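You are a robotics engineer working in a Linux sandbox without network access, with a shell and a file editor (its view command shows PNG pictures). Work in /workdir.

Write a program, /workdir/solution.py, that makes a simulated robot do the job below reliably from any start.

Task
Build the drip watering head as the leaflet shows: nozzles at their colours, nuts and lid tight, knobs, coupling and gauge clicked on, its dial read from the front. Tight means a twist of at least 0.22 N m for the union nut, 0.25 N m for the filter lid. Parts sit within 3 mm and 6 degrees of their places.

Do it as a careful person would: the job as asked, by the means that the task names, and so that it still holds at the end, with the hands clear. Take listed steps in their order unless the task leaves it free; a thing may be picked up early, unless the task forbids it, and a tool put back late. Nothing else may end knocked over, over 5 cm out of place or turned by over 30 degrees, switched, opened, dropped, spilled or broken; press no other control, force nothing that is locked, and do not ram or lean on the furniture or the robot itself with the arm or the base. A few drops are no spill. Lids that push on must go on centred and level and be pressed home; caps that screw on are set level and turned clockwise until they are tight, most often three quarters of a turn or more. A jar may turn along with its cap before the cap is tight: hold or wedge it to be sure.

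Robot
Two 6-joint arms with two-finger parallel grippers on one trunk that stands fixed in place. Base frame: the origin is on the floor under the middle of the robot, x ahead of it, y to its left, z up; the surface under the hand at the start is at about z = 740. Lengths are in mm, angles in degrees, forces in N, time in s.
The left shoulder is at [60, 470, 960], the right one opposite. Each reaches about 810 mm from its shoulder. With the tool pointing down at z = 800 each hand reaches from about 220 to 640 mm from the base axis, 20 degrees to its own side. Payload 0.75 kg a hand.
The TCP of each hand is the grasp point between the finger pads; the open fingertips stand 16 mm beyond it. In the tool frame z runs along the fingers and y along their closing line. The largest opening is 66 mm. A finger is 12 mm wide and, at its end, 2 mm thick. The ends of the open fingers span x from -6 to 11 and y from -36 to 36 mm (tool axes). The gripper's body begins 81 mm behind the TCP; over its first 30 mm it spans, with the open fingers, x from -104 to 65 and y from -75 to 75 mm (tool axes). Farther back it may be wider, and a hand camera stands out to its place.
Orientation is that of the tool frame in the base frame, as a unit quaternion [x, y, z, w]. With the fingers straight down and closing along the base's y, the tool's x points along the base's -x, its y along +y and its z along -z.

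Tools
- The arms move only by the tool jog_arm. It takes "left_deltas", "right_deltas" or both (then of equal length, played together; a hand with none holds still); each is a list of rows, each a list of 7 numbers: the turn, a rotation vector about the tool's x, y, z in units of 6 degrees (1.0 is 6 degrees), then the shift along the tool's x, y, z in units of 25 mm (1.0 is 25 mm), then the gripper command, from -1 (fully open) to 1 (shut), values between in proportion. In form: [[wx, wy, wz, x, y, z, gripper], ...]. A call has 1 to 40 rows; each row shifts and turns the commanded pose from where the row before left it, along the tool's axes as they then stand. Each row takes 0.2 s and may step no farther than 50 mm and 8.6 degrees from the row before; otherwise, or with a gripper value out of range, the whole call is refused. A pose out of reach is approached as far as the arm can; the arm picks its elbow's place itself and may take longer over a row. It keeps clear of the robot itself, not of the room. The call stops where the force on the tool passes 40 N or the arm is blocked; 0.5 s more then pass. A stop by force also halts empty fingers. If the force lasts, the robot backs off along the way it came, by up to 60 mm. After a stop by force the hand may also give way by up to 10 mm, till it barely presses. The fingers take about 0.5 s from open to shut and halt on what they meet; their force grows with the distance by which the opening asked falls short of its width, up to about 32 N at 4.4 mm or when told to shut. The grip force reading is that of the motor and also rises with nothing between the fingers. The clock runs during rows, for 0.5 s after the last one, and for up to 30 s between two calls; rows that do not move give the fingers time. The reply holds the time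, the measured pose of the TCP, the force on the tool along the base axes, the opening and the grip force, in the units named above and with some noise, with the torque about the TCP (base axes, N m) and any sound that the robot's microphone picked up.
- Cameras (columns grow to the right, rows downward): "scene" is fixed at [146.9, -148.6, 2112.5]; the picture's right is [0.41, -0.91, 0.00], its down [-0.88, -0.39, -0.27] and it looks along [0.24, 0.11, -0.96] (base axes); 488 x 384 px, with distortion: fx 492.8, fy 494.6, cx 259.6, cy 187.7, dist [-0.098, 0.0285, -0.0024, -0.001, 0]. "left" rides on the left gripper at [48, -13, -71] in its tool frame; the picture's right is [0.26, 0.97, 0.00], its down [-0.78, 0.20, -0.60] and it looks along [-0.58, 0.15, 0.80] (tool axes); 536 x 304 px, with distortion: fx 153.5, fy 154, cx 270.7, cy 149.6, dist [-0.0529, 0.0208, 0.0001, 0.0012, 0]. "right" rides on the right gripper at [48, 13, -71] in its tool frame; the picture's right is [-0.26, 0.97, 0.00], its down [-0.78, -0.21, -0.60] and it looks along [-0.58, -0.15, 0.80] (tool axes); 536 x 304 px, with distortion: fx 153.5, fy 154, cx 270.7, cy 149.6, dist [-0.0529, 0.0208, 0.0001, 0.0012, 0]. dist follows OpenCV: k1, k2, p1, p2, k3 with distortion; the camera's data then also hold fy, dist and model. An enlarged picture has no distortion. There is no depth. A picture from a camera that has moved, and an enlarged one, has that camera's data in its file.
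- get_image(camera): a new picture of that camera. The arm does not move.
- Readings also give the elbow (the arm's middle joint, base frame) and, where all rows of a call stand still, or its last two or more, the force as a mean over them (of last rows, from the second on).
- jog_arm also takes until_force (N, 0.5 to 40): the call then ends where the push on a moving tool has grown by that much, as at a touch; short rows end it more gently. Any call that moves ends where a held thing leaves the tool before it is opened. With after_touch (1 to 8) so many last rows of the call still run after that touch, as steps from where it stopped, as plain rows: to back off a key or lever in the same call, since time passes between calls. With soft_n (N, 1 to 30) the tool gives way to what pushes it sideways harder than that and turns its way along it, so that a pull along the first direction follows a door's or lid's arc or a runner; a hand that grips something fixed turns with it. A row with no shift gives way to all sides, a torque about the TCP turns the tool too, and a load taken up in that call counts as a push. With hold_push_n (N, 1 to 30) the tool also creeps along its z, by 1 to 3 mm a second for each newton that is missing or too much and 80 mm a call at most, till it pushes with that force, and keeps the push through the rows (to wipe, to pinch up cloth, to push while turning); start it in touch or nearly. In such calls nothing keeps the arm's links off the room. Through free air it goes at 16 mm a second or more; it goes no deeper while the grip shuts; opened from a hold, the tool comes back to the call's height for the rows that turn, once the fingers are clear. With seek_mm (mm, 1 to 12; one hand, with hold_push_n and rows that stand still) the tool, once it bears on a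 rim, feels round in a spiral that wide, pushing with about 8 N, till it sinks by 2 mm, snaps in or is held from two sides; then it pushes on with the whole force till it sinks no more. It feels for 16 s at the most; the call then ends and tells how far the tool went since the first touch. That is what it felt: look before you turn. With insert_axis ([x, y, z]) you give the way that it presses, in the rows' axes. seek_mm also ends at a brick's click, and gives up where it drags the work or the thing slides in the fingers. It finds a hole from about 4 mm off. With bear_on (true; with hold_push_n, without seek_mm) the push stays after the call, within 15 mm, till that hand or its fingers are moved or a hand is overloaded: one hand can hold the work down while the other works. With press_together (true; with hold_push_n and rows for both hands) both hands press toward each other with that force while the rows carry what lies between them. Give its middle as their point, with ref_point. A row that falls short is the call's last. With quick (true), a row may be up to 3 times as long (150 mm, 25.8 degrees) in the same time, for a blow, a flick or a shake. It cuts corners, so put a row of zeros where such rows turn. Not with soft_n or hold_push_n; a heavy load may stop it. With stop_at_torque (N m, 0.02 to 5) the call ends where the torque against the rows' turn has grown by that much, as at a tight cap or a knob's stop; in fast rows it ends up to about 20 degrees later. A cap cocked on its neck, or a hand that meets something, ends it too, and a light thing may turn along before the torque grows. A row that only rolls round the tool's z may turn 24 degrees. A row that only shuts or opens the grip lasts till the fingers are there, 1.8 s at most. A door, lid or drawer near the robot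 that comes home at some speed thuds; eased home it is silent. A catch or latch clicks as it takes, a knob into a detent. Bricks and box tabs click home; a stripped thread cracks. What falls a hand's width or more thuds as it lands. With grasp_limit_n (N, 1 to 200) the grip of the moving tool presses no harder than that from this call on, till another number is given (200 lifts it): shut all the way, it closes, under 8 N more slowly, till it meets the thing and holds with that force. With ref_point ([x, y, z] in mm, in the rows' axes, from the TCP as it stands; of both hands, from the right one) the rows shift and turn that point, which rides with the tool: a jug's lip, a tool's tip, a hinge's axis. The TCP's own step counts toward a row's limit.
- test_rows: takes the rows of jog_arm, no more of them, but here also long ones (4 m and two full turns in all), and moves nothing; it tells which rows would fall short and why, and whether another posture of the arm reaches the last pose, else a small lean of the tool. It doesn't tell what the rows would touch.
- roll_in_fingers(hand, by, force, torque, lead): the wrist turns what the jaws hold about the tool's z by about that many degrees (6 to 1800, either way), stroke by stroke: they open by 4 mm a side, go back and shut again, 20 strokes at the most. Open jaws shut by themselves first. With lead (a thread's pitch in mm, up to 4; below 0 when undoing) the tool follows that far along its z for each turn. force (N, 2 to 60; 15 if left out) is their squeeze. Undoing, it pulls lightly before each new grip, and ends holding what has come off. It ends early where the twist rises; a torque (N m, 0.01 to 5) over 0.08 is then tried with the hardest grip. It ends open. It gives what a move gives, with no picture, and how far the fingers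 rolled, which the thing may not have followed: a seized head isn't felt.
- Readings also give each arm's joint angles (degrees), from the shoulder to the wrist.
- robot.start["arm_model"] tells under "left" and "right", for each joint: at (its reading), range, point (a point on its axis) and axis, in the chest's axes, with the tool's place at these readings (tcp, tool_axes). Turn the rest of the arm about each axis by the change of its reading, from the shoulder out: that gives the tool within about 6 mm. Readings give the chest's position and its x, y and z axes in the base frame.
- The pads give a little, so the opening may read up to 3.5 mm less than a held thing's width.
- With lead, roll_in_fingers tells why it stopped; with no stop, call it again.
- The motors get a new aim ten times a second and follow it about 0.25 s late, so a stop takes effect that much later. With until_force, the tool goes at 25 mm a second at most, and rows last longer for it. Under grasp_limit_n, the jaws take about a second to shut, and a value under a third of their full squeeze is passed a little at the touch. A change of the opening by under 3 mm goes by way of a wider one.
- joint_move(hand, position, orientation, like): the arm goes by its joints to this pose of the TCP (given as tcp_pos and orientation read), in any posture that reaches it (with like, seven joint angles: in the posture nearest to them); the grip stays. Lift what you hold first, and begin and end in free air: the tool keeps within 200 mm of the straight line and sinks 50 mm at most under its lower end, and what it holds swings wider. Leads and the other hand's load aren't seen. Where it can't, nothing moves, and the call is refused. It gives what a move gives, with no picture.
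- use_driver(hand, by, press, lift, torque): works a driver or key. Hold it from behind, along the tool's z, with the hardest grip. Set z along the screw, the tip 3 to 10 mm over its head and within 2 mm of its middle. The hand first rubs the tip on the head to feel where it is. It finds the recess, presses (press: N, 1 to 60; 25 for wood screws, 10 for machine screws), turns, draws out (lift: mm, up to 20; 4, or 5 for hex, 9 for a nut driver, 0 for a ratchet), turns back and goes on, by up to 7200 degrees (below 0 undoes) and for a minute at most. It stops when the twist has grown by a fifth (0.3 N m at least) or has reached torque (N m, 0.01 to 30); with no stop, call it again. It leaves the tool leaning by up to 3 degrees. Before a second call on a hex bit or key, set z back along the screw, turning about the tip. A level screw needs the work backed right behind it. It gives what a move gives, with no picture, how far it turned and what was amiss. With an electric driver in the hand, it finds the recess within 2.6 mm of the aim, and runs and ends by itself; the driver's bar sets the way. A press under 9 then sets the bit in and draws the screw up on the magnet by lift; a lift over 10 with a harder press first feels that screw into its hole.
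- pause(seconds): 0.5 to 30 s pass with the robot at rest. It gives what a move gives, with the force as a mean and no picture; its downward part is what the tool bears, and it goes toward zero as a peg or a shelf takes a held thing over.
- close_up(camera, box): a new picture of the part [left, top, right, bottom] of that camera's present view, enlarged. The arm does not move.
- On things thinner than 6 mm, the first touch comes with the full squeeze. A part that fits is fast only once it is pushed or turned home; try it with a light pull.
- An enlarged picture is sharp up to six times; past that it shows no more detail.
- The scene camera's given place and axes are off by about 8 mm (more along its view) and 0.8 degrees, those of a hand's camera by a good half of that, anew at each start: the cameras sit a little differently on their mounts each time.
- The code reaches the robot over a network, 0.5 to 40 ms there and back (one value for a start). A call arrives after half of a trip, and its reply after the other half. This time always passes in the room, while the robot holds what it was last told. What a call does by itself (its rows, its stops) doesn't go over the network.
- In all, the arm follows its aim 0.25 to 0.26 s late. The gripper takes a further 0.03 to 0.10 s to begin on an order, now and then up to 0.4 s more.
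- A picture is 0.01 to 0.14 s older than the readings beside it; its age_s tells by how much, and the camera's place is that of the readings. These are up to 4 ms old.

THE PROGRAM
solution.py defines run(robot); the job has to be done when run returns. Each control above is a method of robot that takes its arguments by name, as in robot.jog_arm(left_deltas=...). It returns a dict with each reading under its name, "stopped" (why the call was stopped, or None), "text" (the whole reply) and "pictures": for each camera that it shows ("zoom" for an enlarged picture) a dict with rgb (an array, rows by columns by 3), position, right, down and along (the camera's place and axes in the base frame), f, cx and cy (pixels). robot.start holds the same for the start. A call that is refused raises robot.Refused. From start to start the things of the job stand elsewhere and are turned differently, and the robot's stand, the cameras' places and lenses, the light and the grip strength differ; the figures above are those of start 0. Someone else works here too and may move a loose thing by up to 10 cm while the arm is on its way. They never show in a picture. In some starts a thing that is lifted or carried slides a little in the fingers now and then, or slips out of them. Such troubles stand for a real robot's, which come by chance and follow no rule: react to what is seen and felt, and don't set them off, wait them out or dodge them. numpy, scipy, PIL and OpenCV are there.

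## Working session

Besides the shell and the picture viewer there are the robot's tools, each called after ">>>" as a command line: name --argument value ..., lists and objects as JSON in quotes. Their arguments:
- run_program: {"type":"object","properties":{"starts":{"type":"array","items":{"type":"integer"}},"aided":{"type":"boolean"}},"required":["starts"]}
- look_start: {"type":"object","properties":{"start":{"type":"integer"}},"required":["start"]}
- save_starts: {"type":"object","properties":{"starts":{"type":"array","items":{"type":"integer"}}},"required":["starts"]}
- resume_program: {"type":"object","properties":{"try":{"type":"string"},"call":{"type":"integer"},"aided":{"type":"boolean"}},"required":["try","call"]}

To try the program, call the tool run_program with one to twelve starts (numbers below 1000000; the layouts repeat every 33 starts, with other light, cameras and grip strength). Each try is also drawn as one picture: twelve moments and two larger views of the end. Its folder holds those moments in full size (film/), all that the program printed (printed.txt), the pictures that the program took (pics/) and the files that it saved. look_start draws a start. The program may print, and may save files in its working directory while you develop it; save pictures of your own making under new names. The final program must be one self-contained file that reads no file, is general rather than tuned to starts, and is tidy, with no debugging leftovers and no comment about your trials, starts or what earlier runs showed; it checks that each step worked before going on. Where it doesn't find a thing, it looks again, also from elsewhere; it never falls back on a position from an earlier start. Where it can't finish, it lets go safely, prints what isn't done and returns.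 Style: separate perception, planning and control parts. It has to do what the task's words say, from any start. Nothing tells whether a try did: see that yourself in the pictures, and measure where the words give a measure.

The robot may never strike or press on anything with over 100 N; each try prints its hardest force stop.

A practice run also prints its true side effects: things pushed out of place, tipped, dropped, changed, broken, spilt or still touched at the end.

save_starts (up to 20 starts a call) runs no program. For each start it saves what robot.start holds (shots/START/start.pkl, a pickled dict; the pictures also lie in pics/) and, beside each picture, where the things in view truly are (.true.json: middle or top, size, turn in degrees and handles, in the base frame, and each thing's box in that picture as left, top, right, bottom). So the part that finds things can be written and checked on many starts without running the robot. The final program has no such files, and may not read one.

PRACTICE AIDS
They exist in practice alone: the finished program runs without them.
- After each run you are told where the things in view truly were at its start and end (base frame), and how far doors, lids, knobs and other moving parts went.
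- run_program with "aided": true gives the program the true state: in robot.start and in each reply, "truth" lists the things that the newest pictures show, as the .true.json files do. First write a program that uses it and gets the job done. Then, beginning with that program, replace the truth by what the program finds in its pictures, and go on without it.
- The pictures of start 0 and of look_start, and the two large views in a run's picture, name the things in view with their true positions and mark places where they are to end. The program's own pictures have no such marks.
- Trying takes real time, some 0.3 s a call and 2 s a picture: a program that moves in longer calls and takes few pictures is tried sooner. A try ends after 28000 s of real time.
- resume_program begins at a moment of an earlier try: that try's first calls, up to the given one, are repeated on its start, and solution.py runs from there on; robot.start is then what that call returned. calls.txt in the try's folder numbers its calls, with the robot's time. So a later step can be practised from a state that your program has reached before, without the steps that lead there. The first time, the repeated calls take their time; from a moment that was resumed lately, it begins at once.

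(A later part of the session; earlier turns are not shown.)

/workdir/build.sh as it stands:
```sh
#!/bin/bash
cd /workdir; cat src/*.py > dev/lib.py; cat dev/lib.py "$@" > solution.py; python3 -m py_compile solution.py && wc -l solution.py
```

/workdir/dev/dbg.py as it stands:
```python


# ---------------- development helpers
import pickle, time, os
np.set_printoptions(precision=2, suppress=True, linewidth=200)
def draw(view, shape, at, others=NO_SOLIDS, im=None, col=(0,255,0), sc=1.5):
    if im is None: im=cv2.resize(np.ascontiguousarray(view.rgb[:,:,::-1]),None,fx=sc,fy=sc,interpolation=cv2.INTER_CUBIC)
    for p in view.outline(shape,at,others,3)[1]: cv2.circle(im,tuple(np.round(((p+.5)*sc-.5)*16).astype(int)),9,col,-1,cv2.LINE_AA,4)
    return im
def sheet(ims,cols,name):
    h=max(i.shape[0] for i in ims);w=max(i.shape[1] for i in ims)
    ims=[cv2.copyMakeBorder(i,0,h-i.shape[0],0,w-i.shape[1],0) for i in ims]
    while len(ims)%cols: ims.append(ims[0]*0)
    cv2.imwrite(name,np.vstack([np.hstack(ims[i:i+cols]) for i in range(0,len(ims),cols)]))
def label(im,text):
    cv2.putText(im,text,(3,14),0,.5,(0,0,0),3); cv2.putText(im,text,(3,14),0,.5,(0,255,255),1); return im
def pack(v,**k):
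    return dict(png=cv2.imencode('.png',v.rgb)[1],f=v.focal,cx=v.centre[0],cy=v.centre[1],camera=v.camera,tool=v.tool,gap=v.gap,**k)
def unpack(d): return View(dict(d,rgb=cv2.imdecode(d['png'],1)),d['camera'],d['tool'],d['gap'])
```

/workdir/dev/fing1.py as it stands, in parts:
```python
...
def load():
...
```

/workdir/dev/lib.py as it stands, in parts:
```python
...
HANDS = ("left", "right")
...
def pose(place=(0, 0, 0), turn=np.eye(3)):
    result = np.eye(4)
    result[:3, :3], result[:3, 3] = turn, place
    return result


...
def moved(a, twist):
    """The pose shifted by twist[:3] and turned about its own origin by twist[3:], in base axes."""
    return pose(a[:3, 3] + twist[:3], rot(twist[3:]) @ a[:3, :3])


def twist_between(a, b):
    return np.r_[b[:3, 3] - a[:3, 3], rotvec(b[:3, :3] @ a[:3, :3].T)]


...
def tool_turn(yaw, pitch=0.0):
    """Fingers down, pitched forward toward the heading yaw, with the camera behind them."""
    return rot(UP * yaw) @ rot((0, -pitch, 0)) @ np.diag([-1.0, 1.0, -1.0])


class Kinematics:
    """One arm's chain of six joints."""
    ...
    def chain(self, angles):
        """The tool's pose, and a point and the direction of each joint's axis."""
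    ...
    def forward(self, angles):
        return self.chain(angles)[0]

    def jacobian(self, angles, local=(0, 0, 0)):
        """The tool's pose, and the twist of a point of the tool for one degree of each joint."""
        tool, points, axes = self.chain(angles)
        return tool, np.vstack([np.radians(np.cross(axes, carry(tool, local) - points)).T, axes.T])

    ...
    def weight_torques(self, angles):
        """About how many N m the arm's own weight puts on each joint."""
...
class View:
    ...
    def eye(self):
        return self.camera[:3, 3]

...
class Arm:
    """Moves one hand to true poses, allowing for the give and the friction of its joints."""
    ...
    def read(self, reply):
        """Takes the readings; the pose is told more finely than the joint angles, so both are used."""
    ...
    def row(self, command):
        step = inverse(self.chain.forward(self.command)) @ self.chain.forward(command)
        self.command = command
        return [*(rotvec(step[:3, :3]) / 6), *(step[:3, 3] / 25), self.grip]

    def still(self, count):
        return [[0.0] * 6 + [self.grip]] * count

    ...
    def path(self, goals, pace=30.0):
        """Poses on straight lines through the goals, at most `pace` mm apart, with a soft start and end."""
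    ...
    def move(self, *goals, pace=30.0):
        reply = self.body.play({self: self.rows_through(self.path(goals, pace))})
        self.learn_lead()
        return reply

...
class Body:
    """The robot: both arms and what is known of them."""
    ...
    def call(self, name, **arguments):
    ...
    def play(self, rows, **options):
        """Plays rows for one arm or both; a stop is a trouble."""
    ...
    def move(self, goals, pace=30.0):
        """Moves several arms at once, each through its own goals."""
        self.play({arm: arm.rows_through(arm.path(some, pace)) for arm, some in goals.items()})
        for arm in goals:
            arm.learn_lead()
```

```bash
cd /workdir; cat > dev/ex8.py <<'EOF'
def run(robot):
    b=Body(robot); rng=np.random.default_rng(1); log=[]
    arms=list(b.arms.values())
    def note(tag,r): log.append((tag,r['time_s'],[a.command.copy() for a in arms],[a.angles.copy() for a in arms],[np.r_[a.force,a.torque] for a in arms],{k:v for k,v in r.items() if k not in('pictures','truth')}))
    def go(tag,cmds,wait=0):
        r=b.play({a:[a.row(c) for c in cs] for a,cs in zip(arms,cmds)}); note(tag,r)
        for k in range(wait): note('wait',b.call('pause',seconds=0.5))
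    def cart(tag,tw,n=1):
        cs=[]
        for a in arms:
            q=a.command; T=a.chain.forward(q); out=[]
            for k in range(1,n+1):
                g=moved(T,np.array(tw,float)*k/n)
                for _ in range(4):
                    t,J=a.chain.jacobian(q); q=q+np.linalg.solve(J,twist_between(t,g))
                out.append(q)
            cs.append(out)
        go(tag,cs)
    b.move({a:[pose((450,np.sign(a.chain.shoulder[1])*300,900),tool_turn(-np.sign(a.chain.shoulder[1])*20))] for a in arms})
    for k in range(4): note('still',b.play({a:a.still(1) for a in arms}))
    for k in range(10): cart('tiny',(0,0,-0.001,0,0,0))
    for k in range(4): note('still',b.play({a:a.still(1) for a in arms}))
    for k in range(16): cart('z.2',(0,0,-0.2,0,0,0))
    for k in range(12): cart('z1',(0,0,-1,0,0,0))
    for k in range(8): cart('z1/5',(0,0,-1,0,0,0),5)
    for k in range(12): cart('y.2',(0,0.2,0,0,0,0))
    for k in range(12): cart('rz.1',(0,0,0,0,0,0.1))
    for k in range(12): cart('ry.1',(0,0,0,0,0.1,0))
    pickle.dump((log,robot.start['arm_model']),open('log.pkl','wb'))
EOF
./build.sh dev/dbg.py dev/ex7.py dev/ex8.py
cat > dev/fr6.py <<'EOF'
import pickle,sys,numpy as np
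sys.path.insert(0,'dev')
from lib import *
np.set_printoptions(precision=2, suppress=True, linewidth=220, formatter={'float':lambda x:'%5.2f'%x})
log,m=pickle.load(open(sys.argv[1],'rb')); h=int(sys.argv[2]); K=Kinematics(m[HANDS[h]],np.array([0,0,960.]))
prev=None
for e in log[int(sys.argv[3]):int(sys.argv[4])]:
    tag,t,c,q,f=e[:5]
    T,J=K.jacobian(q[h]); tau=np.degrees(J[:3]).T@f[h][:3]/1000+J[3:].T@f[h][3:]
    if prev is not None: print('%-5s'%(tag),'q',q[h]-log[0][3][h],'c-q',c[h]-q[h],'tau/k',-tau/Arm.STIFFNESS)
    prev=e
EOF
```

```text
772 solution.py
```

>>> run_program --starts '[3]' --aided true

```text
start 3: the program ran to its end; ended at 74 s after 91 calls; force stops 0; side effects: none; picture: runs/014_start3/film.png
truly, at the start (base frame, mm): manifold plate middle [506.0, 44.0, 779.0], turned -96.0 degrees; rubber seal middle [440.0, 400.0, 757.0], turned -90.0 degrees; red nozzle middle [505.0, 330.0, 771.0], turned -90.0 degrees; rubber seal middle [440.0, 330.0, 757.0], turned -90.0 degrees; blue nozzle middle [505.0, 260.0, 771.0], turned -90.0 degrees; rubber seal middle [440.0, 260.0, 757.0], turned -90.0 degrees; yellow nozzle middle [505.0, 400.0, 771.0], turned -90.0 degrees; filter screen middle [408.0, -143.0, 772.0], turned -26.0 degrees; filter gasket middle [455.0, -260.0, 757.0], turned -90.0 degrees; union nut middle [575.0, 405.0, 756.0], turned -90.0 degrees; valve knob middle [643.0, 400.0, 758.0], turned -90.0 degrees; union nut middle [575.0, 330.0, 756.0], turned -90.0 degrees; valve knob middle [643.0, 330.0, 758.0], turned -90.0 degrees; union nut middle [575.0, 255.0, 756.0], turned -90.0 degrees; valve knob middle [661.0, 251.0, 758.0], turned 171.0 degrees; filter lid middle [545.0, -170.0, 763.0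], turned -90.0 degrees
truly, at the end (base frame, mm): manifold plate middle [506.0, 44.0, 779.0], turned -96.0 degrees; rubber seal middle [440.0, 400.0, 757.0], turned -90.0 degrees; red nozzle middle [505.0, 330.0, 771.0], turned -90.0 degrees; rubber seal middle [440.0, 330.0, 757.0], turned -90.0 degrees; blue nozzle middle [505.0, 260.0, 771.0], turned -90.0 degrees; rubber seal middle [440.0, 260.0, 757.0], turned -90.0 degrees; yellow nozzle middle [505.0, 400.0, 771.0], turned -90.0 degrees; filter screen middle [408.0, -143.0, 772.0], turned -26.0 degrees; filter gasket middle [455.0, -260.0, 757.0], turned -90.0 degrees; union nut middle [575.0, 405.0, 756.0], turned -90.0 degrees; valve knob middle [643.0, 400.0, 758.0], turned -90.0 degrees; union nut middle [575.0, 330.0, 756.0], turned -90.0 degrees; valve knob middle [643.0, 330.0, 758.0], turned -90.0 degrees; union nut middle [575.0, 255.0, 756.0], turned -90.0 degrees; valve knob middle [661.0, 251.0, 758.0], turned 171.0 degrees; filter lid middle [545.0, -170.0, 763.0], turned -90.0 degrees
```

```bash
cd /workdir; python3 dev/fr6.py runs/014_start3/log.pkl 0 0 100
```

```text
still q [ 0.00  0.01  0.00 -0.00 -0.01 -0.00] c-q [-0.12  0.66  0.01 -0.22 -0.09 -0.19] tau/k [ 0.22  0.23  0.05 -0.06 -0.65 -0.12]
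still q [-0.01  0.01  0.02 -0.00 -0.00 -0.00] c-q [-0.11  0.66 -0.00 -0.22 -0.09 -0.19] tau/k [ 0.15  0.25  0.06 -0.40 -0.68 -0.45]
still q [-0.01  0.04  0.00 -0.00  0.01 -0.00] c-q [-0.11  0.63  0.01 -0.22 -0.10 -0.19] tau/k [ 0.02  0.16  0.10 -0.40 -0.23 -0.17]
tiny  q [ 0.00  0.05 -0.00  0.00  0.00  0.00] c-q [-0.12  0.63  0.02 -0.22 -0.10 -0.19] tau/k [-0.48  0.27  0.13 -1.51 -0.37 -0.34]
tiny  q [-0.00  0.05  0.01 -0.00  0.01 -0.00] c-q [-0.12  0.63  0.00 -0.22 -0.10 -0.19] tau/k [-0.44  0.23  0.06 -1.40 -0.63 -0.23]
tiny  q [-0.00  0.04  0.05 -0.00 -0.03 -0.00] c-q [-0.12  0.64 -0.04 -0.22 -0.07 -0.19] tau/k [ 0.12  0.25  0.04 -0.27 -0.75 -0.17]
tiny  q [-0.01  0.05  0.06 -0.00 -0.03 -0.00] c-q [-0.11  0.63 -0.04 -0.21 -0.06 -0.19] tau/k [-0.43  0.23  0.05 -1.35 -0.65 -0.34]
tiny  q [-0.01  0.05  0.07 -0.00 -0.03 -0.00] c-q [-0.11  0.62 -0.05 -0.22 -0.07 -0.19] tau/k [ 0.00  0.14  0.01 -0.37 -0.55 -0.28]
tiny  q [-0.02  0.06  0.07  0.02 -0.04 -0.01] c-q [-0.09  0.61 -0.06 -0.24 -0.06 -0.18] tau/k [-0.55  0.15 -0.03 -1.46 -0.73 -0.34]
tiny  q [-0.03  0.06  0.12  0.02 -0.10 -0.01] c-q [-0.09  0.62 -0.11 -0.23 -0.00 -0.18] tau/k [ 0.04  0.15  0.00 -0.09 -0.60 -0.11]
tiny  q [-0.03  0.07  0.12  0.02 -0.10 -0.01] c-q [-0.09  0.61 -0.11 -0.23  0.01 -0.18] tau/k [-0.06  0.16 -0.07 -0.64 -0.90 -0.28]
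tiny  q [-0.02  0.07  0.14  0.02 -0.10 -0.01] c-q [-0.09  0.60 -0.12 -0.24  0.00 -0.18] tau/k [-0.03  0.15  0.01 -0.45 -0.57 -0.17]
tiny  q [-0.02  0.08  0.14  0.02 -0.11 -0.01] c-q [-0.09  0.59 -0.12 -0.24  0.01 -0.18] tau/k [-0.73  0.18  0.04 -1.45 -0.55 -0.00]
still q [-0.03  0.09  0.13 -0.01 -0.08 -0.01] c-q [-0.09  0.58 -0.12 -0.21 -0.02 -0.18] tau/k [-0.47  0.07 -0.04 -1.07 -0.51 -0.00]
still q [-0.03  0.12  0.11 -0.01 -0.07 -0.01] c-q [-0.09  0.55 -0.10 -0.21 -0.03 -0.18] tau/k [ 0.15  0.16  0.09 -0.04 -0.24 -0.17]
still q [-0.03  0.14  0.12 -0.01 -0.07 -0.01] c-q [-0.09  0.54 -0.10 -0.21 -0.02 -0.18] tau/k [-0.35  0.07 -0.07 -1.02 -0.63 -0.17]
still q [-0.04  0.15  0.09 -0.01 -0.09 -0.01] c-q [-0.08  0.52 -0.07 -0.21 -0.00 -0.18] tau/k [-0.19  0.07 -0.02 -0.63 -0.43 -0.17]
z.2   q [-0.04  0.15  0.10 -0.01 -0.09 -0.01] c-q [-0.08  0.54 -0.06 -0.21 -0.04 -0.18] tau/k [ 0.16  0.19  0.02  0.01 -0.63 -0.06]
z.2   q [-0.03  0.18  0.10 -0.01 -0.10 -0.01] c-q [-0.08  0.53 -0.05 -0.21 -0.06 -0.18] tau/k [-0.18 -0.02 -0.45 -0.32 -1.88 -0.00]
z.2   q [-0.03  0.19  0.10 -0.01 -0.11 -0.01] c-q [-0.08  0.53 -0.04 -0.21 -0.09 -0.18] tau/k [-0.19  0.15 -0.06 -0.61 -0.97 -0.12]
z.2   q [-0.04  0.21  0.09  0.02 -0.21 -0.02] c-q [-0.08  0.53 -0.01 -0.23 -0.02 -0.18] tau/k [ 0.11  0.16  0.03  0.16 -0.74  0.05]
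z.2   q [-0.05  0.20  0.15  0.01 -0.26 -0.02] c-q [-0.07  0.56 -0.05 -0.23 -0.00 -0.17] tau/k [-0.47  0.26  0.17 -1.22 -0.48 -0.06]
z.2   q [-0.06  0.20  0.19  0.01 -0.27 -0.02] c-q [-0.06  0.57 -0.07 -0.23 -0.03 -0.17] tau/k [-0.21  0.29  0.20 -0.45 -0.39 -0.12]
z.2   q [-0.05  0.42  0.14 -0.01 -0.29 -0.02] c-q [-0.06  0.37 -0.01 -0.21 -0.04 -0.18] tau/k [-0.04  0.07 -0.36 -0.43 -1.97 -0.23]
z.2   q [-0.06  0.45  0.11 -0.01 -0.28 -0.02] c-q [-0.06  0.36  0.04 -0.20 -0.08 -0.18] tau/k [ 0.61  0.04 -0.40  0.53 -2.01 -0.28]
z.2   q [-0.07  0.45  0.11  0.00 -0.28  0.01] c-q [-0.05  0.37  0.06 -0.22 -0.12 -0.21] tau/k [ 0.15  0.05 -0.35  0.10 -1.86 -0.12]
z.2   q [-0.07  0.46  0.10 -0.00 -0.29  0.01] c-q [-0.05  0.37  0.08 -0.22 -0.14 -0.21] tau/k [-0.09  0.22  0.11 -0.27 -0.61 -0.01]
z.2   q [-0.06  0.47  0.11 -0.02 -0.30 -0.02] c-q [-0.06  0.38  0.10 -0.20 -0.16 -0.18] tau/k [ 0.06  0.16  0.02 -0.20 -0.76 -0.23]
z.2   q [-0.07  0.43  0.16 -0.00 -0.52 -0.02] c-q [-0.05  0.44  0.06 -0.21  0.03 -0.17] tau/k [ 0.51  0.25  0.17  0.28 -0.43 -0.34]
z.2   q [-0.07  0.44  0.16 -0.00 -0.52 -0.02] c-q [-0.05  0.45  0.07 -0.21 -0.00 -0.17] tau/k [-0.02  0.28  0.07 -0.49 -0.90 -0.17]
z.2   q [-0.05  0.58  0.19  0.00 -0.72 -0.02] c-q [-0.07  0.32  0.07 -0.22  0.16 -0.18] tau/k [-0.11  0.22 -0.04 -0.36 -1.24 -0.01]
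z.2   q [-0.05  0.61  0.17  0.00 -0.71 -0.02] c-q [-0.07  0.30  0.10 -0.22  0.12 -0.18] tau/k [ 0.52  0.22  0.02  0.64 -0.92 -0.18]
z.2   q [-0.05  0.63  0.17  0.00 -0.71 -0.02] c-q [-0.07  0.31  0.12 -0.22  0.09 -0.18] tau/k [-0.26  0.17 -0.04 -0.45 -1.06  0.16]
z1    q [-0.06  0.75  0.16  0.00 -0.83 -0.02] c-q [-0.06  0.27  0.20 -0.22  0.04 -0.17] tau/k [-0.48  0.24  0.05 -1.06 -0.88 -0.18]
z1    q [-0.06  0.74  0.20 -0.00 -0.89 -0.02] c-q [-0.05  0.36  0.25 -0.22 -0.07 -0.17] tau/k [-0.29  0.25  0.05 -0.94 -0.89 -0.23]
z1    q [-0.04  0.89  0.20  0.01 -1.02 -0.02] c-q [-0.07  0.29  0.33 -0.22 -0.10 -0.18] tau/k [ 0.16  0.29  0.12  0.04 -0.73 -0.12]
z1    q [-0.05  0.93  0.21  0.01 -1.19 -0.02] c-q [-0.07  0.34  0.40 -0.22 -0.10 -0.18] tau/k [ 0.38  0.37  0.29  0.24 -0.22 -0.06]
z1    q [-0.07  1.08  0.19 -0.00 -1.21 -0.02] c-q [-0.05  0.27  0.50 -0.21 -0.23 -0.17] tau/k [-0.12  0.19  0.06  0.07 -0.68  0.27]
z1    q [-0.05  1.15  0.27 -0.00 -1.51 -0.02] c-q [-0.06  0.28  0.50 -0.21 -0.10 -0.18] tau/k [-0.05  0.30  0.30 -0.20  0.01 -0.06]
z1    q [-0.07  1.19  0.42 -0.00 -1.59 -0.02] c-q [-0.05  0.33  0.43 -0.21 -0.19 -0.17] tau/k [ 0.28  0.38  0.48  0.14  0.56 -0.17]
z1    q [-0.04  1.18  0.67  0.00 -2.00 -0.02] c-q [-0.08  0.42  0.26 -0.22  0.06 -0.18] tau/k [-0.18  0.47  0.52 -0.47  0.41  0.16]
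z1    q [-0.04  1.18  0.68  0.00 -2.00 -0.02] c-q [-0.07  0.50  0.32 -0.22 -0.11 -0.18] tau/k [ 0.41  0.38  0.44  0.97  0.34  0.22]
z1    q [ 0.00  1.28  0.68 -0.01 -2.12 -0.00] c-q [-0.12  0.50  0.41 -0.20 -0.14 -0.20] tau/k [ 0.36  0.43  0.39  0.65 -0.04  0.10]
z1    q [ 0.01  1.39  0.69 -0.00 -2.20  0.00] c-q [-0.13  0.47  0.47 -0.21 -0.23 -0.20] tau/k [-0.05  0.33  0.35 -0.32  0.14 -0.12]
z1    q [-0.00  1.56  0.75 -0.01 -2.42 -0.00] c-q [-0.12  0.39  0.49 -0.21 -0.17 -0.19] tau/k [-0.28  0.28  0.26 -0.68 -0.14  0.05]
z1/5  q [ 0.01  1.77  1.13  0.01 -2.69 -0.00] c-q [-0.13  0.27  0.19 -0.23 -0.06 -0.20] tau/k [ 0.27  0.11 -0.12  0.29 -1.14 -0.12]
z1/5  q [-0.02  1.78  1.15  0.01 -2.77 -0.08] c-q [-0.10  0.35  0.24 -0.23 -0.15 -0.12] tau/k [ 0.14  0.20  0.05  0.29 -0.77 -0.06]
z1/5  q [-0.05  1.88  1.16 -0.02 -3.02 -0.12] c-q [-0.07  0.33  0.30 -0.19 -0.06 -0.08] tau/k [-0.05  0.37  0.39 -0.48  0.19 -0.06]
z1/5  q [-0.07  1.89  1.26  0.01 -3.20 -0.10] c-q [-0.05  0.42  0.27 -0.23 -0.04 -0.10] tau/k [ 0.01  0.36  0.45 -0.08  0.46 -0.01]
z1/5  q [-0.05  2.03  1.29  0.02 -3.21 -0.09] c-q [-0.07  0.36  0.32 -0.24 -0.20 -0.11] tau/k [-0.30  0.18 -0.12 -0.77 -1.15 -0.17]
z1/5  q [-0.05  2.17  1.32  0.02 -3.40 -0.09] c-q [-0.06  0.31  0.36 -0.24 -0.17 -0.10] tau/k [ 0.22  0.27  0.15  0.44 -0.54  0.16]
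z1/5  q [-0.06  2.35  1.38  0.02 -3.70 -0.10] c-q [-0.05  0.22  0.37 -0.23 -0.03 -0.10] tau/k [ 0.18  0.33  0.50  0.35  0.79  0.05]
z1/5  q [-0.07  2.38  1.40  0.01 -3.71 -0.10] c-q [-0.05  0.29  0.43 -0.23 -0.18 -0.10] tau/k [-0.15  0.37  0.25 -0.35 -0.37  0.05]
y.2   q [-0.03  2.37  1.41  0.02 -3.88 -0.09] c-q [-0.11  0.28  0.43 -0.24 -0.02 -0.14] tau/k [ 0.10  0.28  0.24  0.30 -0.19  0.32]
y.2   q [-0.05  2.38  1.57  0.02 -4.00 -0.09] c-q [-0.12  0.26  0.29 -0.24  0.09 -0.16] tau/k [-0.50  0.33  0.43 -1.12  0.51 -0.12]
y.2   q [-0.05  2.39  1.59  0.02 -4.00 -0.09] c-q [-0.14  0.23  0.30 -0.24  0.08 -0.18] tau/k [-0.57  0.32  0.44 -0.90  0.58  0.05]
y.2   q [-0.05  2.41  1.60  0.02 -4.00 -0.09] c-q [-0.17  0.20  0.31 -0.24  0.08 -0.20] tau/k [ 0.01  0.38  0.49 -0.15  0.55 -0.06]
y.2   q [-0.05  2.38  1.69 -0.00 -4.09 -0.13] c-q [-0.19  0.22  0.24 -0.22  0.16 -0.20] tau/k [-0.07  0.20  0.28 -0.41  0.54 -0.28]
y.2   q [-0.08  2.40  1.69 -0.01 -4.10 -0.13] c-q [-0.19  0.19  0.26 -0.21  0.16 -0.22] tau/k [-0.44  0.24  0.32 -0.99  0.56 -0.11]
y.2   q [-0.08  2.44  1.68  0.01 -4.09 -0.10] c-q [-0.21  0.14  0.29 -0.22  0.14 -0.27] tau/k [-0.79  0.21  0.30 -1.53  0.62 -0.17]
y.2   q [-0.10  2.43  1.69 -0.00 -4.09 -0.21] c-q [-0.22  0.13  0.30 -0.21  0.13 -0.19] tau/k [-0.17  0.14 -0.16 -0.47 -1.11 -0.11]
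y.2   q [-0.10  2.44  1.69 -0.00 -4.09 -0.21] c-q [-0.24  0.10  0.32 -0.21  0.13 -0.21] tau/k [-0.33  0.07 -0.23 -0.59 -1.14 -0.06]
y.2   q [-0.10  2.44  1.71 -0.01 -4.09 -0.21] c-q [-0.26  0.09  0.32 -0.21  0.12 -0.23] tau/k [-0.07  0.01 -0.06 -0.23 -0.13 -0.11]
y.2   q [-0.11  2.45  1.72 -0.01 -4.09 -0.21] c-q [-0.28  0.07  0.34 -0.21  0.11 -0.26] tau/k [-0.13  0.18  0.39 -0.36  1.10 -0.11]
y.2   q [-0.13  2.44  1.77 -0.05 -4.12 -0.21] c-q [-0.29  0.06  0.30 -0.17  0.13 -0.28] tau/k [ 0.28  0.16  0.30  0.31  0.74 -0.11]
rz.1  q [-0.15  2.45  1.78 -0.02 -4.09 -0.22] c-q [-0.26  0.05  0.29 -0.19  0.10 -0.17] tau/k [-0.13  0.34  0.61 -0.46  1.42 -0.11]
rz.1  q [-0.16  2.46  1.80 -0.03 -4.09 -0.22] c-q [-0.26  0.05  0.28 -0.19  0.10 -0.07] tau/k [-0.38  0.19  0.41 -0.56  1.05  0.06]
rz.1  q [-0.18  2.46  1.81 -0.03 -4.09 -0.23] c-q [-0.24  0.04  0.27 -0.18  0.10  0.03] tau/k [-0.01  0.28  0.55 -0.07  1.30 -0.17]
rz.1  q [-0.18  2.46  1.82 -0.04 -4.09 -0.23] c-q [-0.24  0.04  0.25 -0.18  0.10  0.13] tau/k [-0.24  0.25  0.48 -0.95  1.04 -0.28]
rz.1  q [-0.15  2.43  1.89 -0.02 -4.10 -0.01] c-q [-0.27  0.08  0.19 -0.20  0.11  0.02] tau/k [-0.36  0.24  0.43 -0.82  1.07  0.11]
rz.1  q [-0.14  2.44  1.89 -0.03 -4.07 -0.01] c-q [-0.28  0.06  0.18 -0.18  0.09  0.11] tau/k [ 0.26  0.22  0.46  0.57  1.20  0.11]
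rz.1  q [-0.14  2.45  1.91 -0.04 -4.07 -0.01] c-q [-0.27  0.06  0.17 -0.17  0.08  0.21] tau/k [ 0.26  0.22  0.39  0.35  0.89 -0.00]
rz.1  q [-0.16  2.45  1.91 -0.02 -4.08  0.02] c-q [-0.26  0.05  0.16 -0.19  0.09  0.28] tau/k [-0.22  0.10  0.06 -0.11  0.11  0.23]
rz.1  q [-0.15  2.45  1.92 -0.03 -4.07  0.30] c-q [-0.27  0.06  0.15 -0.18  0.08  0.09] tau/k [-0.35  0.12  0.11 -0.96  0.42 -0.10]
rz.1  q [-0.17  2.47  1.91 -0.03 -3.98  0.40] c-q [-0.25  0.04  0.16 -0.18 -0.01  0.09] tau/k [ 0.19  0.07  0.27  0.28  1.27  0.06]
rz.1  q [-0.18  2.46  1.92 -0.03 -3.98  0.40] c-q [-0.24  0.04  0.16 -0.18 -0.01  0.19] tau/k [ 0.44 -0.04 -0.01  0.66  0.19 -0.05]
rz.1  q [-0.27  2.45  1.97  0.19 -4.10  0.41] c-q [-0.15  0.06  0.11 -0.40  0.11  0.29] tau/k [-0.34  0.21  0.59  0.14  1.47  0.37]
ry.1  q [-0.27  2.45  1.98  0.19 -4.09  0.41] c-q [-0.17  0.11  0.01 -0.35  0.23  0.25] tau/k [ 0.22  0.11  0.45  0.78  1.40  0.11]
ry.1  q [-0.27  2.46  1.99  0.19 -4.09  0.41] c-q [-0.19  0.15 -0.09 -0.31  0.35  0.21] tau/k [-0.49  0.14  0.51 -0.16  1.71  0.28]
ry.1  q [-0.28  2.46  1.99  0.19 -3.92  0.41] c-q [-0.20  0.21 -0.16 -0.27  0.30  0.17] tau/k [-0.19  0.11  0.10 -0.59  0.44 -0.04]
ry.1  q [-0.26  2.46  1.97  0.21 -3.90  0.41] c-q [-0.23  0.26 -0.23 -0.24  0.40  0.13] tau/k [ 0.17  0.06  0.06  0.47  0.19  0.12]
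ry.1  q [-0.27  2.45  1.98  0.21 -3.89  0.41] c-q [-0.24  0.32 -0.33 -0.19  0.52  0.09] tau/k [-0.21 -0.07 -0.28 -0.52 -0.60 -0.15]
ry.1  q [-0.27  2.45  1.98  0.21 -3.89  0.41] c-q [-0.26  0.37 -0.42 -0.15  0.64  0.05] tau/k [-0.05 -0.01 -0.31 -0.22 -0.89 -0.27]
ry.1  q [-0.38  2.56  1.85  0.39 -3.23  0.10] c-q [-0.17  0.32 -0.37 -0.28  0.11  0.32] tau/k [-0.25 -0.20 -0.97  0.21 -3.17  0.11]
ry.1  q [-0.39  2.59  1.79  0.42 -3.19  0.10] c-q [-0.18  0.34 -0.39 -0.27  0.20  0.29] tau/k [ 0.51 -0.13 -0.87  1.77 -2.96  0.34]
ry.1  q [-0.38  2.61  1.75  0.37 -3.02  0.11] c-q [-0.20  0.38 -0.44 -0.18  0.15  0.24] tau/k [-0.17 -0.24 -0.94  0.37 -2.86  0.23]
ry.1  q [-0.38  2.59  1.75  0.39 -3.05  0.10] c-q [-0.22  0.44 -0.52 -0.16  0.30  0.20] tau/k [-0.03 -0.07 -0.59  0.91 -2.21  0.32]
ry.1  q [-0.39  2.60  1.74  0.39 -3.06  0.10] c-q [-0.23  0.49 -0.60 -0.12  0.43  0.17] tau/k [-0.25 -0.03 -0.48  0.30 -1.93  0.27]
ry.1  q [-0.39  2.61  1.70  0.39 -3.02  0.10] c-q [-0.25  0.54 -0.65 -0.07  0.52  0.13] tau/k [-0.28 -0.03 -0.50  0.26 -2.02  0.32]
```

```bash
cd /workdir; python3 - <<'EOF'
s=open('dev/ex8.py').read()
i=s.index("    for k in range(4): note('still'")
s=s[:i]+'''    for k in range(14): cart('y.2',(0,0.2,0,0,0,1.6*(-1)**k))
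    for k in range(14): cart('ry.1',(0,0,0,0,0.1,1.6*(-1)**k))
    for k in range(6): cart('z1',(0,0,-1.5,0,0,1.6*(-1)**k))
    for k in range(12): cart('z.5',(0,0,-0.5,0,0,1.6*(-1)**k))
    for j in (0,4,3):
      for k in range(14): go('j%d'%j,[[a.command+np.eye(6)[j]*0.05*(1 if k<7 else -1)+np.eye(6)[5]*1.6*(-1)**k] for a in arms])
    pickle.dump((log,robot.start['arm_model']),open('log.pkl','wb'))
'''
open('dev/ex8.py','w').write(s)
s=open('dev/fr6.py').read().replace(",'tau/k',-tau/Arm.STIFFNESS","")
open('dev/fr6.py','w').write(s)
EOF
./build.sh dev/dbg.py dev/ex7.py dev/ex8.py
```

```text
769 solution.py
```

>>> run_program --starts '[3]' --aided true

```text
start 3: the program ran to its end; ended at 68 s after 89 calls; force stops 0; side effects: none; picture: runs/015_start3/film.png
truly, at the start (base frame, mm): manifold plate middle [506.0, 44.0, 779.0], turned -96.0 degrees; rubber seal middle [440.0, 400.0, 757.0], turned -90.0 degrees; red nozzle middle [505.0, 330.0, 771.0], turned -90.0 degrees; rubber seal middle [440.0, 330.0, 757.0], turned -90.0 degrees; blue nozzle middle [505.0, 260.0, 771.0], turned -90.0 degrees; rubber seal middle [440.0, 260.0, 757.0], turned -90.0 degrees; yellow nozzle middle [505.0, 400.0, 771.0], turned -90.0 degrees; filter screen middle [408.0, -143.0, 772.0], turned -26.0 degrees; filter gasket middle [455.0, -260.0, 757.0], turned -90.0 degrees; union nut middle [575.0, 405.0, 756.0], turned -90.0 degrees; valve knob middle [643.0, 400.0, 758.0], turned -90.0 degrees; union nut middle [575.0, 330.0, 756.0], turned -90.0 degrees; valve knob middle [643.0, 330.0, 758.0], turned -90.0 degrees; union nut middle [575.0, 255.0, 756.0], turned -90.0 degrees; valve knob middle [661.0, 251.0, 758.0], turned 171.0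 degrees; filter lid middle [545.0, -170.0, 763.0], turned -90.0 degrees
truly, at the end (base frame, mm): manifold plate middle [506.0, 44.0, 779.0], turned -96.0 degrees; rubber seal middle [440.0, 400.0, 757.0], turned -90.0 degrees; red nozzle middle [505.0, 330.0, 771.0], turned -90.0 degrees; rubber seal middle [440.0, 330.0, 757.0], turned -90.0 degrees; blue nozzle middle [505.0, 260.0, 771.0], turned -90.0 degrees; rubber seal middle [440.0, 260.0, 757.0], turned -90.0 degrees; yellow nozzle middle [505.0, 400.0, 771.0], turned -90.0 degrees; filter screen middle [408.0, -143.0, 772.0], turned -26.0 degrees; filter gasket middle [455.0, -260.0, 757.0], turned -90.0 degrees; union nut middle [575.0, 405.0, 756.0], turned -90.0 degrees; valve knob middle [643.0, 400.0, 758.0], turned -90.0 degrees; union nut middle [575.0, 330.0, 756.0], turned -90.0 degrees; valve knob middle [643.0, 330.0, 758.0], turned -90.0 degrees; union nut middle [575.0, 255.0, 756.0], turned -90.0 degrees; valve knob middle [661.0, 251.0, 758.0], turned 171.0 degrees; filter lid middle [545.0, -170.0, 763.0], turned -90.0 degrees
```

```bash
cd /workdir; python3 dev/fr6.py runs/015_start3/log.pkl 0 0 100
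```

```text
y.2   q [ 0.01 -0.00  0.05 -0.08 -0.05 -1.56] c-q [-0.07  0.47  0.04 -0.30  0.15  0.04]
y.2   q [ 0.02  0.03  0.19 -0.07 -0.11 -0.26] c-q [-0.11  0.42 -0.08 -0.30  0.19  0.31]
y.2   q [ 0.02  0.04  0.20 -0.09 -0.12 -1.59] c-q [-0.13  0.39 -0.07 -0.29  0.20  0.02]
y.2   q [ 0.00  0.04  0.20 -0.06 -0.12 -0.44] c-q [-0.14  0.38 -0.04 -0.30  0.19  0.44]
y.2   q [-0.05  0.09  0.20 -0.07 -0.11 -1.58] c-q [-0.11  0.32 -0.03 -0.31  0.17 -0.04]
y.2   q [-0.04  0.09  0.20 -0.07 -0.11 -0.39] c-q [-0.15  0.31 -0.01 -0.29  0.16  0.33]
y.2   q [-0.06  0.10  0.21 -0.07 -0.11 -1.48] c-q [-0.15  0.29  0.01 -0.31  0.16 -0.19]
y.2   q [-0.05  0.10  0.22 -0.07 -0.11 -0.28] c-q [-0.19  0.27  0.02 -0.29  0.15  0.18]
y.2   q [-0.05  0.10  0.22 -0.07 -0.11 -1.37] c-q [-0.20  0.26  0.04 -0.32  0.15 -0.34]
y.2   q [-0.06  0.12  0.22 -0.07 -0.09 -0.29] c-q [-0.23  0.23  0.06 -0.30  0.12  0.14]
y.2   q [-0.07  0.11  0.24 -0.08 -0.11 -1.69] c-q [-0.24  0.22  0.06 -0.30  0.13 -0.08]
y.2   q [-0.07  0.11  0.26 -0.07 -0.11 -0.57] c-q [-0.26  0.20  0.06 -0.29  0.12  0.37]
y.2   q [-0.07  0.11  0.30 -0.07 -0.12 -1.58] c-q [-0.29  0.19  0.04 -0.31  0.13 -0.23]
ry.1  q [-0.20  0.11  0.31 -0.09 -0.11 -0.50] c-q [-0.19  0.25 -0.06 -0.23  0.24  0.24]
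ry.1  q [-0.21  0.10  0.32 -0.07 -0.11 -1.56] c-q [-0.19  0.31 -0.15 -0.23  0.36 -0.33]
ry.1  q [-0.31  0.15  0.28  0.10  0.40 -0.59] c-q [-0.11  0.31 -0.19 -0.33 -0.03  0.26]
ry.1  q [-0.32  0.15  0.27  0.11  0.58 -1.79] c-q [-0.11  0.38 -0.27 -0.32 -0.08 -0.17]
ry.1  q [-0.33  0.16  0.24  0.11  0.61 -0.67] c-q [-0.13  0.41 -0.32 -0.26 -0.00  0.26]
ry.1  q [-0.51  0.19  0.24  0.33  0.80 -2.19] c-q [ 0.04  0.44 -0.41 -0.47 -0.05  0.16]
ry.1  q [-0.52  0.21  0.19  0.35  0.59 -0.79] c-q [ 0.02  0.48 -0.44 -0.41  0.27  0.31]
ry.1  q [-0.55  0.26  0.15  0.34  0.85 -2.27] c-q [ 0.05  0.48 -0.50 -0.39  0.14  0.18]
ry.1  q [-0.54  0.31  0.11  0.31  1.09 -0.90] c-q [ 0.01  0.48 -0.53 -0.28  0.01  0.34]
ry.1  q [-0.66  0.31  0.10  0.52  1.08 -2.19] c-q [ 0.12  0.55 -0.62 -0.49  0.16  0.03]
ry.1  q [-0.63  0.59 -0.30  0.54  1.29 -0.99] c-q [ 0.06  0.31 -0.29 -0.42  0.05  0.36]
ry.1  q [-0.63  0.69 -0.38  0.52  1.51 -2.28] c-q [ 0.06  0.28 -0.31 -0.41 -0.03  0.05]
ry.1  q [-0.65  0.68 -0.39  0.74  1.50 -1.16] c-q [ 0.04  0.33 -0.37 -0.55  0.09  0.46]
ry.1  q [-0.65  0.69 -0.41  0.45  1.50 -2.17] c-q [ 0.04  0.38 -0.45 -0.26  0.23 -0.12]
z1    q [-0.62  0.70 -0.42  0.64  1.48 -0.96] c-q [-0.00  0.49 -0.29 -0.40 -0.02  0.22]
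z1    q [-0.63  1.00 -0.45  0.63  1.51 -2.29] c-q [ 0.02  0.32 -0.15 -0.45 -0.27 -0.00]
z1    q [-0.66  0.98 -0.40  0.62  0.79 -1.29] c-q [ 0.03  0.46 -0.07 -0.38  0.18  0.54]
z1    q [-0.66  1.08 -0.41  0.61  0.48 -2.27] c-q [ 0.05  0.49  0.05 -0.42  0.26 -0.03]
z1    q [-0.65  1.31 -0.35  0.64  0.44 -1.25] c-q [ 0.02  0.37  0.12 -0.40  0.04  0.50]
z1    q [-0.64  1.37 -0.20  0.62 -0.09 -2.37] c-q [ 0.03  0.44  0.08 -0.43  0.34  0.06]
z.5   q [-0.64  1.62 -0.16  0.64  0.03 -0.98] c-q [ 0.01  0.22  0.10 -0.39  0.12  0.22]
z.5   q [-0.64  1.62 -0.11  0.63 -0.11 -2.37] c-q [ 0.03  0.27  0.07 -0.44  0.20  0.06]
z.5   q [-0.64  1.64 -0.10  0.65 -0.09 -0.87] c-q [ 0.01  0.29  0.12 -0.40  0.07  0.11]
z.5   q [-0.63  1.64 -0.09  0.63 -0.09 -2.09] c-q [ 0.02  0.34  0.13 -0.44  0.01 -0.22]
z.5   q [-0.66  1.71 -0.09  0.63 -0.20 -1.19] c-q [ 0.03  0.31  0.19 -0.38  0.02  0.43]
z.5   q [-0.67  1.71 -0.07  0.62 -0.30 -2.17] c-q [ 0.06  0.36  0.19 -0.43  0.06 -0.14]
z.5   q [-0.64  1.66  0.19  0.63 -0.51 -1.19] c-q [ 0.01  0.44 -0.02 -0.38  0.17  0.42]
z.5   q [-0.64  1.67  0.19  0.64 -0.51 -2.17] c-q [ 0.03  0.48  0.00 -0.44  0.11 -0.15]
z.5   q [-0.60  1.67  0.24  0.61 -0.68 -1.07] c-q [-0.03  0.51  0.01 -0.36  0.18  0.30]
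z.5   q [-0.57  1.68  0.25  0.61 -0.76 -1.79] c-q [-0.04  0.55  0.03 -0.41  0.20 -0.53]
z.5   q [-0.59  1.68  0.26  0.83 -0.77 -1.27] c-q [-0.04  0.59  0.06 -0.58  0.10  0.50]
z.5   q [-0.57  1.87  0.26  0.55 -0.74 -2.38] c-q [-0.03  0.46  0.09 -0.36  0.01  0.06]
j0    q [-0.57  1.85  0.53  0.51 -1.09 -0.98] c-q [ 0.02  0.47 -0.19 -0.31  0.36  0.26]
j0    q [-0.58  1.84  0.59  0.55 -1.17 -2.18] c-q [ 0.08  0.48 -0.25 -0.35  0.44 -0.15]
j0    q [-0.57  1.84  0.61  0.51 -1.19 -1.18] c-q [ 0.11  0.48 -0.27 -0.31  0.46  0.46]
j0    q [-0.51  1.86  0.61  0.53 -1.17 -2.29] c-q [ 0.10  0.47 -0.26 -0.33  0.45 -0.03]
j0    q [-0.47  1.92  0.60  0.53 -1.21 -1.16] c-q [ 0.11  0.40 -0.25 -0.34  0.48  0.44]
j0    q [-0.44  1.96  0.56  0.57 -1.14 -2.38] c-q [ 0.14  0.37 -0.22 -0.37  0.42  0.06]
j0    q [-0.39  1.91  0.60  0.53 -1.13 -0.96] c-q [ 0.13  0.42 -0.25 -0.33  0.40  0.24]
j0    q [-0.35  1.94  0.56  0.51 -1.07 -2.10] c-q [ 0.05  0.38 -0.22 -0.31  0.34 -0.22]
j0    q [-0.36  1.98  0.54  0.53 -1.00 -0.88] c-q [ 0.01  0.34 -0.19 -0.33  0.27  0.16]
j0    q [-0.36  1.98  0.54  0.53 -0.99 -2.28] c-q [-0.04  0.34 -0.19 -0.33  0.27 -0.04]
j0    q [-0.37  1.99  0.54  0.55 -1.00 -0.85] c-q [-0.08  0.33 -0.19 -0.35  0.28  0.13]
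j0    q [-0.37  2.00  0.54  0.54 -1.01 -2.35] c-q [-0.14  0.32 -0.19 -0.34  0.28  0.03]
j0    q [-0.50  1.99  0.57  0.52 -0.99 -1.17] c-q [-0.05  0.34 -0.22 -0.32  0.27  0.45]
j0    q [-0.51  1.99  0.56  0.52 -0.97 -2.18] c-q [-0.10  0.33 -0.22 -0.32  0.24 -0.14]
j4    q [-0.51  1.99  0.56  0.52 -0.97 -0.89] c-q [-0.10  0.33 -0.22 -0.32  0.29  0.17]
j4    q [-0.52  2.00  0.55  0.52 -0.90 -2.36] c-q [-0.08  0.32 -0.20 -0.33  0.28  0.04]
j4    q [-0.52  2.03  0.52  0.53 -0.87 -1.07] c-q [-0.08  0.29 -0.17 -0.33  0.29  0.35]
j4    q [-0.52  2.02  0.53  0.52 -0.88 -2.08] c-q [-0.09  0.30 -0.18 -0.32  0.36 -0.24]
j4    q [-0.53  2.03  0.51  0.53 -0.79 -0.97] c-q [-0.08  0.29 -0.17 -0.34  0.32  0.24]
j4    q [-0.51  2.06  0.51  0.52 -0.70 -2.25] c-q [-0.10  0.26 -0.16 -0.32  0.28 -0.07]
j4    q [-0.52  2.05  0.52  0.55 -0.70 -0.86] c-q [-0.08  0.27 -0.18 -0.35  0.33  0.14]
j4    q [-0.50  2.06  0.53  0.50 -0.69 -2.18] c-q [-0.10  0.27 -0.19 -0.30  0.27 -0.14]
j4    q [-0.51  2.07  0.52  0.53 -0.60 -0.86] c-q [-0.09  0.26 -0.17 -0.33  0.13  0.14]
j4    q [-0.53  2.06  0.53  0.72 -0.68 -2.46] c-q [-0.07  0.26 -0.18 -0.53  0.16  0.14]
j4    q [-0.52  2.06  0.54  0.70 -0.57 -1.27] c-q [-0.09  0.26 -0.19 -0.51 -0.00  0.55]
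j4    q [-0.52  2.07  0.50  0.43 -0.60 -2.17] c-q [-0.09  0.25 -0.16 -0.23 -0.02 -0.15]
j4    q [-0.54  2.07  0.52  0.44 -0.88 -0.89] c-q [-0.06  0.26 -0.17 -0.24  0.21  0.17]
j4    q [-0.52  2.07  0.52  0.54 -0.89 -2.40] c-q [-0.08  0.25 -0.17 -0.34  0.17  0.08]
j3    q [-0.54  2.08  0.52  0.58 -0.79 -1.15] c-q [-0.07  0.25 -0.17 -0.33  0.07  0.43]
j3    q [-0.54  2.04  0.54  0.75 -0.77 -2.26] c-q [-0.06  0.28 -0.19 -0.45  0.05 -0.06]
j3    q [-0.53  2.05  0.52  0.75 -0.68 -0.89] c-q [-0.08  0.27 -0.18 -0.40 -0.04  0.17]
j3    q [-0.55  2.05  0.52  0.96 -0.69 -2.57] c-q [-0.06  0.27 -0.18 -0.56 -0.04  0.25]
j3    q [-0.53  2.06  0.52  0.64 -0.68 -0.98] c-q [-0.08  0.26 -0.18 -0.20 -0.04  0.26]
j3    q [-0.54  2.06  0.54  0.85 -0.68 -2.48] c-q [-0.07  0.27 -0.19 -0.35 -0.04  0.16]
j3    q [-0.53  2.11  0.51  1.02 -0.73 -1.10] c-q [-0.07  0.22 -0.16 -0.47  0.00  0.38]
j3    q [-0.52  2.11  0.51  1.04 -0.72 -2.57] c-q [-0.09  0.21 -0.16 -0.54  0.00  0.25]
j3    q [-0.53  2.11  0.51  0.83 -0.72 -0.87] c-q [-0.07  0.21 -0.16 -0.38 -0.01  0.15]
j3    q [-0.53  2.12  0.49  1.02 -0.73 -2.50] c-q [-0.08  0.21 -0.15 -0.62  0.01  0.18]
j3    q [-0.53  2.12  0.49  0.71 -0.72 -0.89] c-q [-0.07  0.20 -0.14 -0.36 -0.00  0.17]
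j3    q [-0.54  2.14  0.45  0.84 -0.70 -2.59] c-q [-0.06  0.18 -0.11 -0.54 -0.02  0.26]
j3    q [-0.55  2.15  0.45  0.70 -0.56 -1.10] c-q [-0.05  0.17 -0.10 -0.46 -0.16  0.38]
j3    q [-0.55  2.15  0.45  0.43 -0.76 -2.39] c-q [-0.05  0.17 -0.11 -0.24  0.03  0.07]
```

```bash
cd /workdir; cat > dev/fr7.py <<'EOF'
import pickle,sys,numpy as np
sys.path.insert(0,'dev')
from lib import *
np.set_printoptions(precision=2, suppress=True, linewidth=220, formatter={'float':lambda x:'%5.2f'%x})
for run in('013_start3','013_start8'):
  log,m=pickle.load(open('runs/%s/log.pkl'%run,'rb'))
  for h in(0,1):
    K=Kinematics(m[HANDS[h]],np.array([0,0,960.]))
    idx=[i for i,e in enumerate(log) if e[0]=='long']
    for n,i in enumerate(idx):
        E=log[i:i+28]; w=(-1)**n; g=lambda k:E[k][2][h]-E[k][3][h]
        fw=np.mean([g(k) for k in range(6,13)],0); rv=np.mean([g(k) for k in (21,22)],0)
        print(run[-2:],h,'tau',K.weight_torques(E[5][3][h])[1:3],'half',w*(fw-rv)/2,'mid',(fw+rv)/2,'down',g(2)[1:3],'moved',(E[23][3][h]-E[13][3][h])[1])
EOF
python3 dev/fr7.py
```

```text
t3 0 tau [ 9.37  4.10] half [ 0.10  0.86  0.21  0.14  0.16  0.01] mid [ 0.07 -0.49  0.02 -0.53 -0.13  0.38] down [ 0.36  0.56] moved -0.015648354735269265
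t3 0 tau [ 4.85  3.57] half [ 0.06  0.54  0.21  0.20  0.48  0.07] mid [ 0.17 -0.01 -0.23 -0.85  0.06  0.68] down [ 0.81  0.20] moved 0.7068019983883367
t3 0 tau [ 7.11  3.75] half [ 0.11  0.80  0.09 -0.01  0.23  0.04] mid [ 0.05 -0.42 -0.05 -0.61  0.01  0.61] down [ 0.59  0.25] moved -0.29772763478250397
t3 0 tau [ 8.78  3.98] half [-0.01  0.89  0.19  0.17  0.16 -0.15] mid [ 0.10 -0.48  0.03 -0.60 -0.11  0.28] down [ 0.35  1.17] moved 0.051158125113357045
t3 0 tau [ 8.45  4.00] half [ 0.03  0.85  0.30  0.09  0.19  0.09] mid [ 0.14 -0.53  0.19 -0.46 -0.28  0.56] down [ 0.45  0.64] moved -0.45597846858545665
t3 0 tau [ 9.44  4.05] half [ 0.05  0.70  0.50  0.12  0.03 -0.03] mid [ 0.20 -0.71  0.17 -0.76 -0.32  0.42] down [ 0.53  0.32] moved 0.612076476525452
t3 0 tau [ 8.81  4.02] half [ 0.09  0.78  0.09  0.12  0.31  0.09] mid [ 0.03 -0.55  0.36 -0.73 -0.32  0.41] down [ 0.19  0.39] moved -0.03477763132483602
t3 1 tau [ 7.14  3.74] half [ 0.20  0.75  0.22  0.11  0.21  0.24] mid [ 0.01 -0.41 -0.26 -0.85  0.11  0.45] down [-0.13  0.46] moved -0.39718352435042803
t3 1 tau [ 8.94  4.00] half [ 0.19  0.87 -0.06  0.09  0.31  0.13] mid [ 0.16 -0.76 -0.34 -0.99 -0.10  0.34] down [ 0.24  0.10] moved 0.019150740075048134
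t3 1 tau [ 5.81  3.67] half [ 0.26  0.59  0.20  0.07  0.26  0.37] mid [ 0.12 -0.28 -0.03 -0.95  0.06  0.63] down [ 0.44  0.33] moved -0.5661134558183658
t3 1 tau [10.25  4.10] half [ 0.16  0.98 -0.35  0.08  0.24  0.07] mid [ 0.21 -1.20  0.03 -1.01 -0.20  0.31] down [-0.29  1.00] moved 0.10866397616112522
t3 1 tau [ 7.96  3.82] half [ 0.18  0.75  0.09  0.06  0.22  0.12] mid [ 0.03 -0.57 -0.19 -0.79  0.28  0.57] down [ 0.26 -0.13] moved -0.30604480107552945
t3 1 tau [ 7.20  3.81] half [ 0.09  0.69  0.16  0.11  0.21 -0.09] mid [ 0.11 -0.38 -0.41 -0.97  0.02  0.34] down [ 0.48  0.07] moved 0.43387428889154833
t3 1 tau [ 9.40  4.00] half [ 0.21  0.72  0.21  0.08  0.10  0.17] mid [ 0.12 -0.78  0.03 -0.75  0.06  0.43] down [-0.30  0.98] moved -0.3547663467512052
t8 0 tau [ 9.36  4.09] half [ 0.09  0.86  0.17  0.18  0.28  0.10] mid [ 0.13 -0.45 -0.24 -0.74  0.10  0.46] down [ 0.35  0.00] moved 0.008671702763017208
t8 0 tau [ 4.84  3.55] half [ 0.17  0.61  0.24 -0.06  0.20  0.30] mid [ 0.21  0.04 -0.57 -1.06  0.27  0.68] down [ 0.65 -0.08] moved 0.5475131692988402
t8 0 tau [ 7.08  3.74] half [ 0.08  0.76  0.25  0.15  0.28  0.05] mid [ 0.15 -0.15 -0.48 -0.89  0.15  0.67] down [ 0.74 -0.34] moved -0.28645757814393846
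t8 0 tau [ 8.75  3.97] half [ 0.07  0.85  0.25  0.07  0.07  0.14] mid [ 0.10 -0.15 -0.49 -0.65  0.15  0.30] down [ 0.55  0.13] moved -0.06819935194995352
t8 0 tau [ 8.39  3.98] half [ 0.22  0.92  0.04  0.05  0.40  0.25] mid [ 0.00 -0.13 -0.42 -0.73  0.21  0.32] down [ 0.79 -0.45] moved -0.15654771984923954
t8 0 tau [ 9.45  4.05] half [ 0.15  0.86  0.05  0.11  0.25  0.12] mid [ 0.26 -0.59 -0.07 -0.84 -0.15  0.22] down [ 0.30  0.24] moved 0.3022191871763411
t8 0 tau [ 8.80  4.02] half [ 0.12  0.84  0.21  0.14  0.20  0.02] mid [ 0.09 -0.54 -0.06 -1.02 -0.04  0.57] down [ 0.25  0.35] moved -0.4220275613951401
t8 1 tau [ 7.10  3.76] half [ 0.22  0.65  0.32  0.07  0.03  0.27] mid [-0.01 -0.31  0.00 -0.47  0.10  0.17] down [ 0.39  0.35] moved -0.6155576993917578
t8 1 tau [ 8.95  4.01] half [ 0.13  0.85  0.15  0.08  0.22  0.04] mid [ 0.09 -0.70  0.25 -0.56 -0.23  0.15] down [ 0.19  0.49] moved 0.13443489823943366
t8 1 tau [ 5.81  3.67] half [ 0.06  0.58  0.30  0.12  0.05 -0.13] mid [ 0.05 -0.14  0.10 -0.25  0.00  0.14] down [ 0.51  0.33] moved -0.7245324079555093
t8 1 tau [10.22  4.10] half [ 0.15  0.91 -0.24  0.08  0.36  0.03] mid [ 0.12 -1.23  0.49 -0.64 -0.48  0.21] down [ 0.08  0.63] moved -0.1539392086670972
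t8 1 tau [ 7.98  3.84] half [ 0.13  0.75  0.13  0.14  0.27  0.01] mid [ 0.10 -0.41 -0.03 -0.48  0.11  0.44] down [ 0.25  0.47] moved -0.5288245814960284
t8 1 tau [ 7.20  3.82] half [ 0.12  0.68  0.40  0.10  0.06  0.07] mid [ 0.01 -0.16 -0.38 -0.39  0.01  0.22] down [ 0.54  0.16] moved 0.4401633326817027
t8 1 tau [ 9.37  4.01] half [ 0.12  0.78  0.32  0.19  0.12  0.10] mid [ 0.03 -0.53 -0.05 -0.48  0.06  0.30] down [ 0.27  0.45] moved -0.27672623338312263
```

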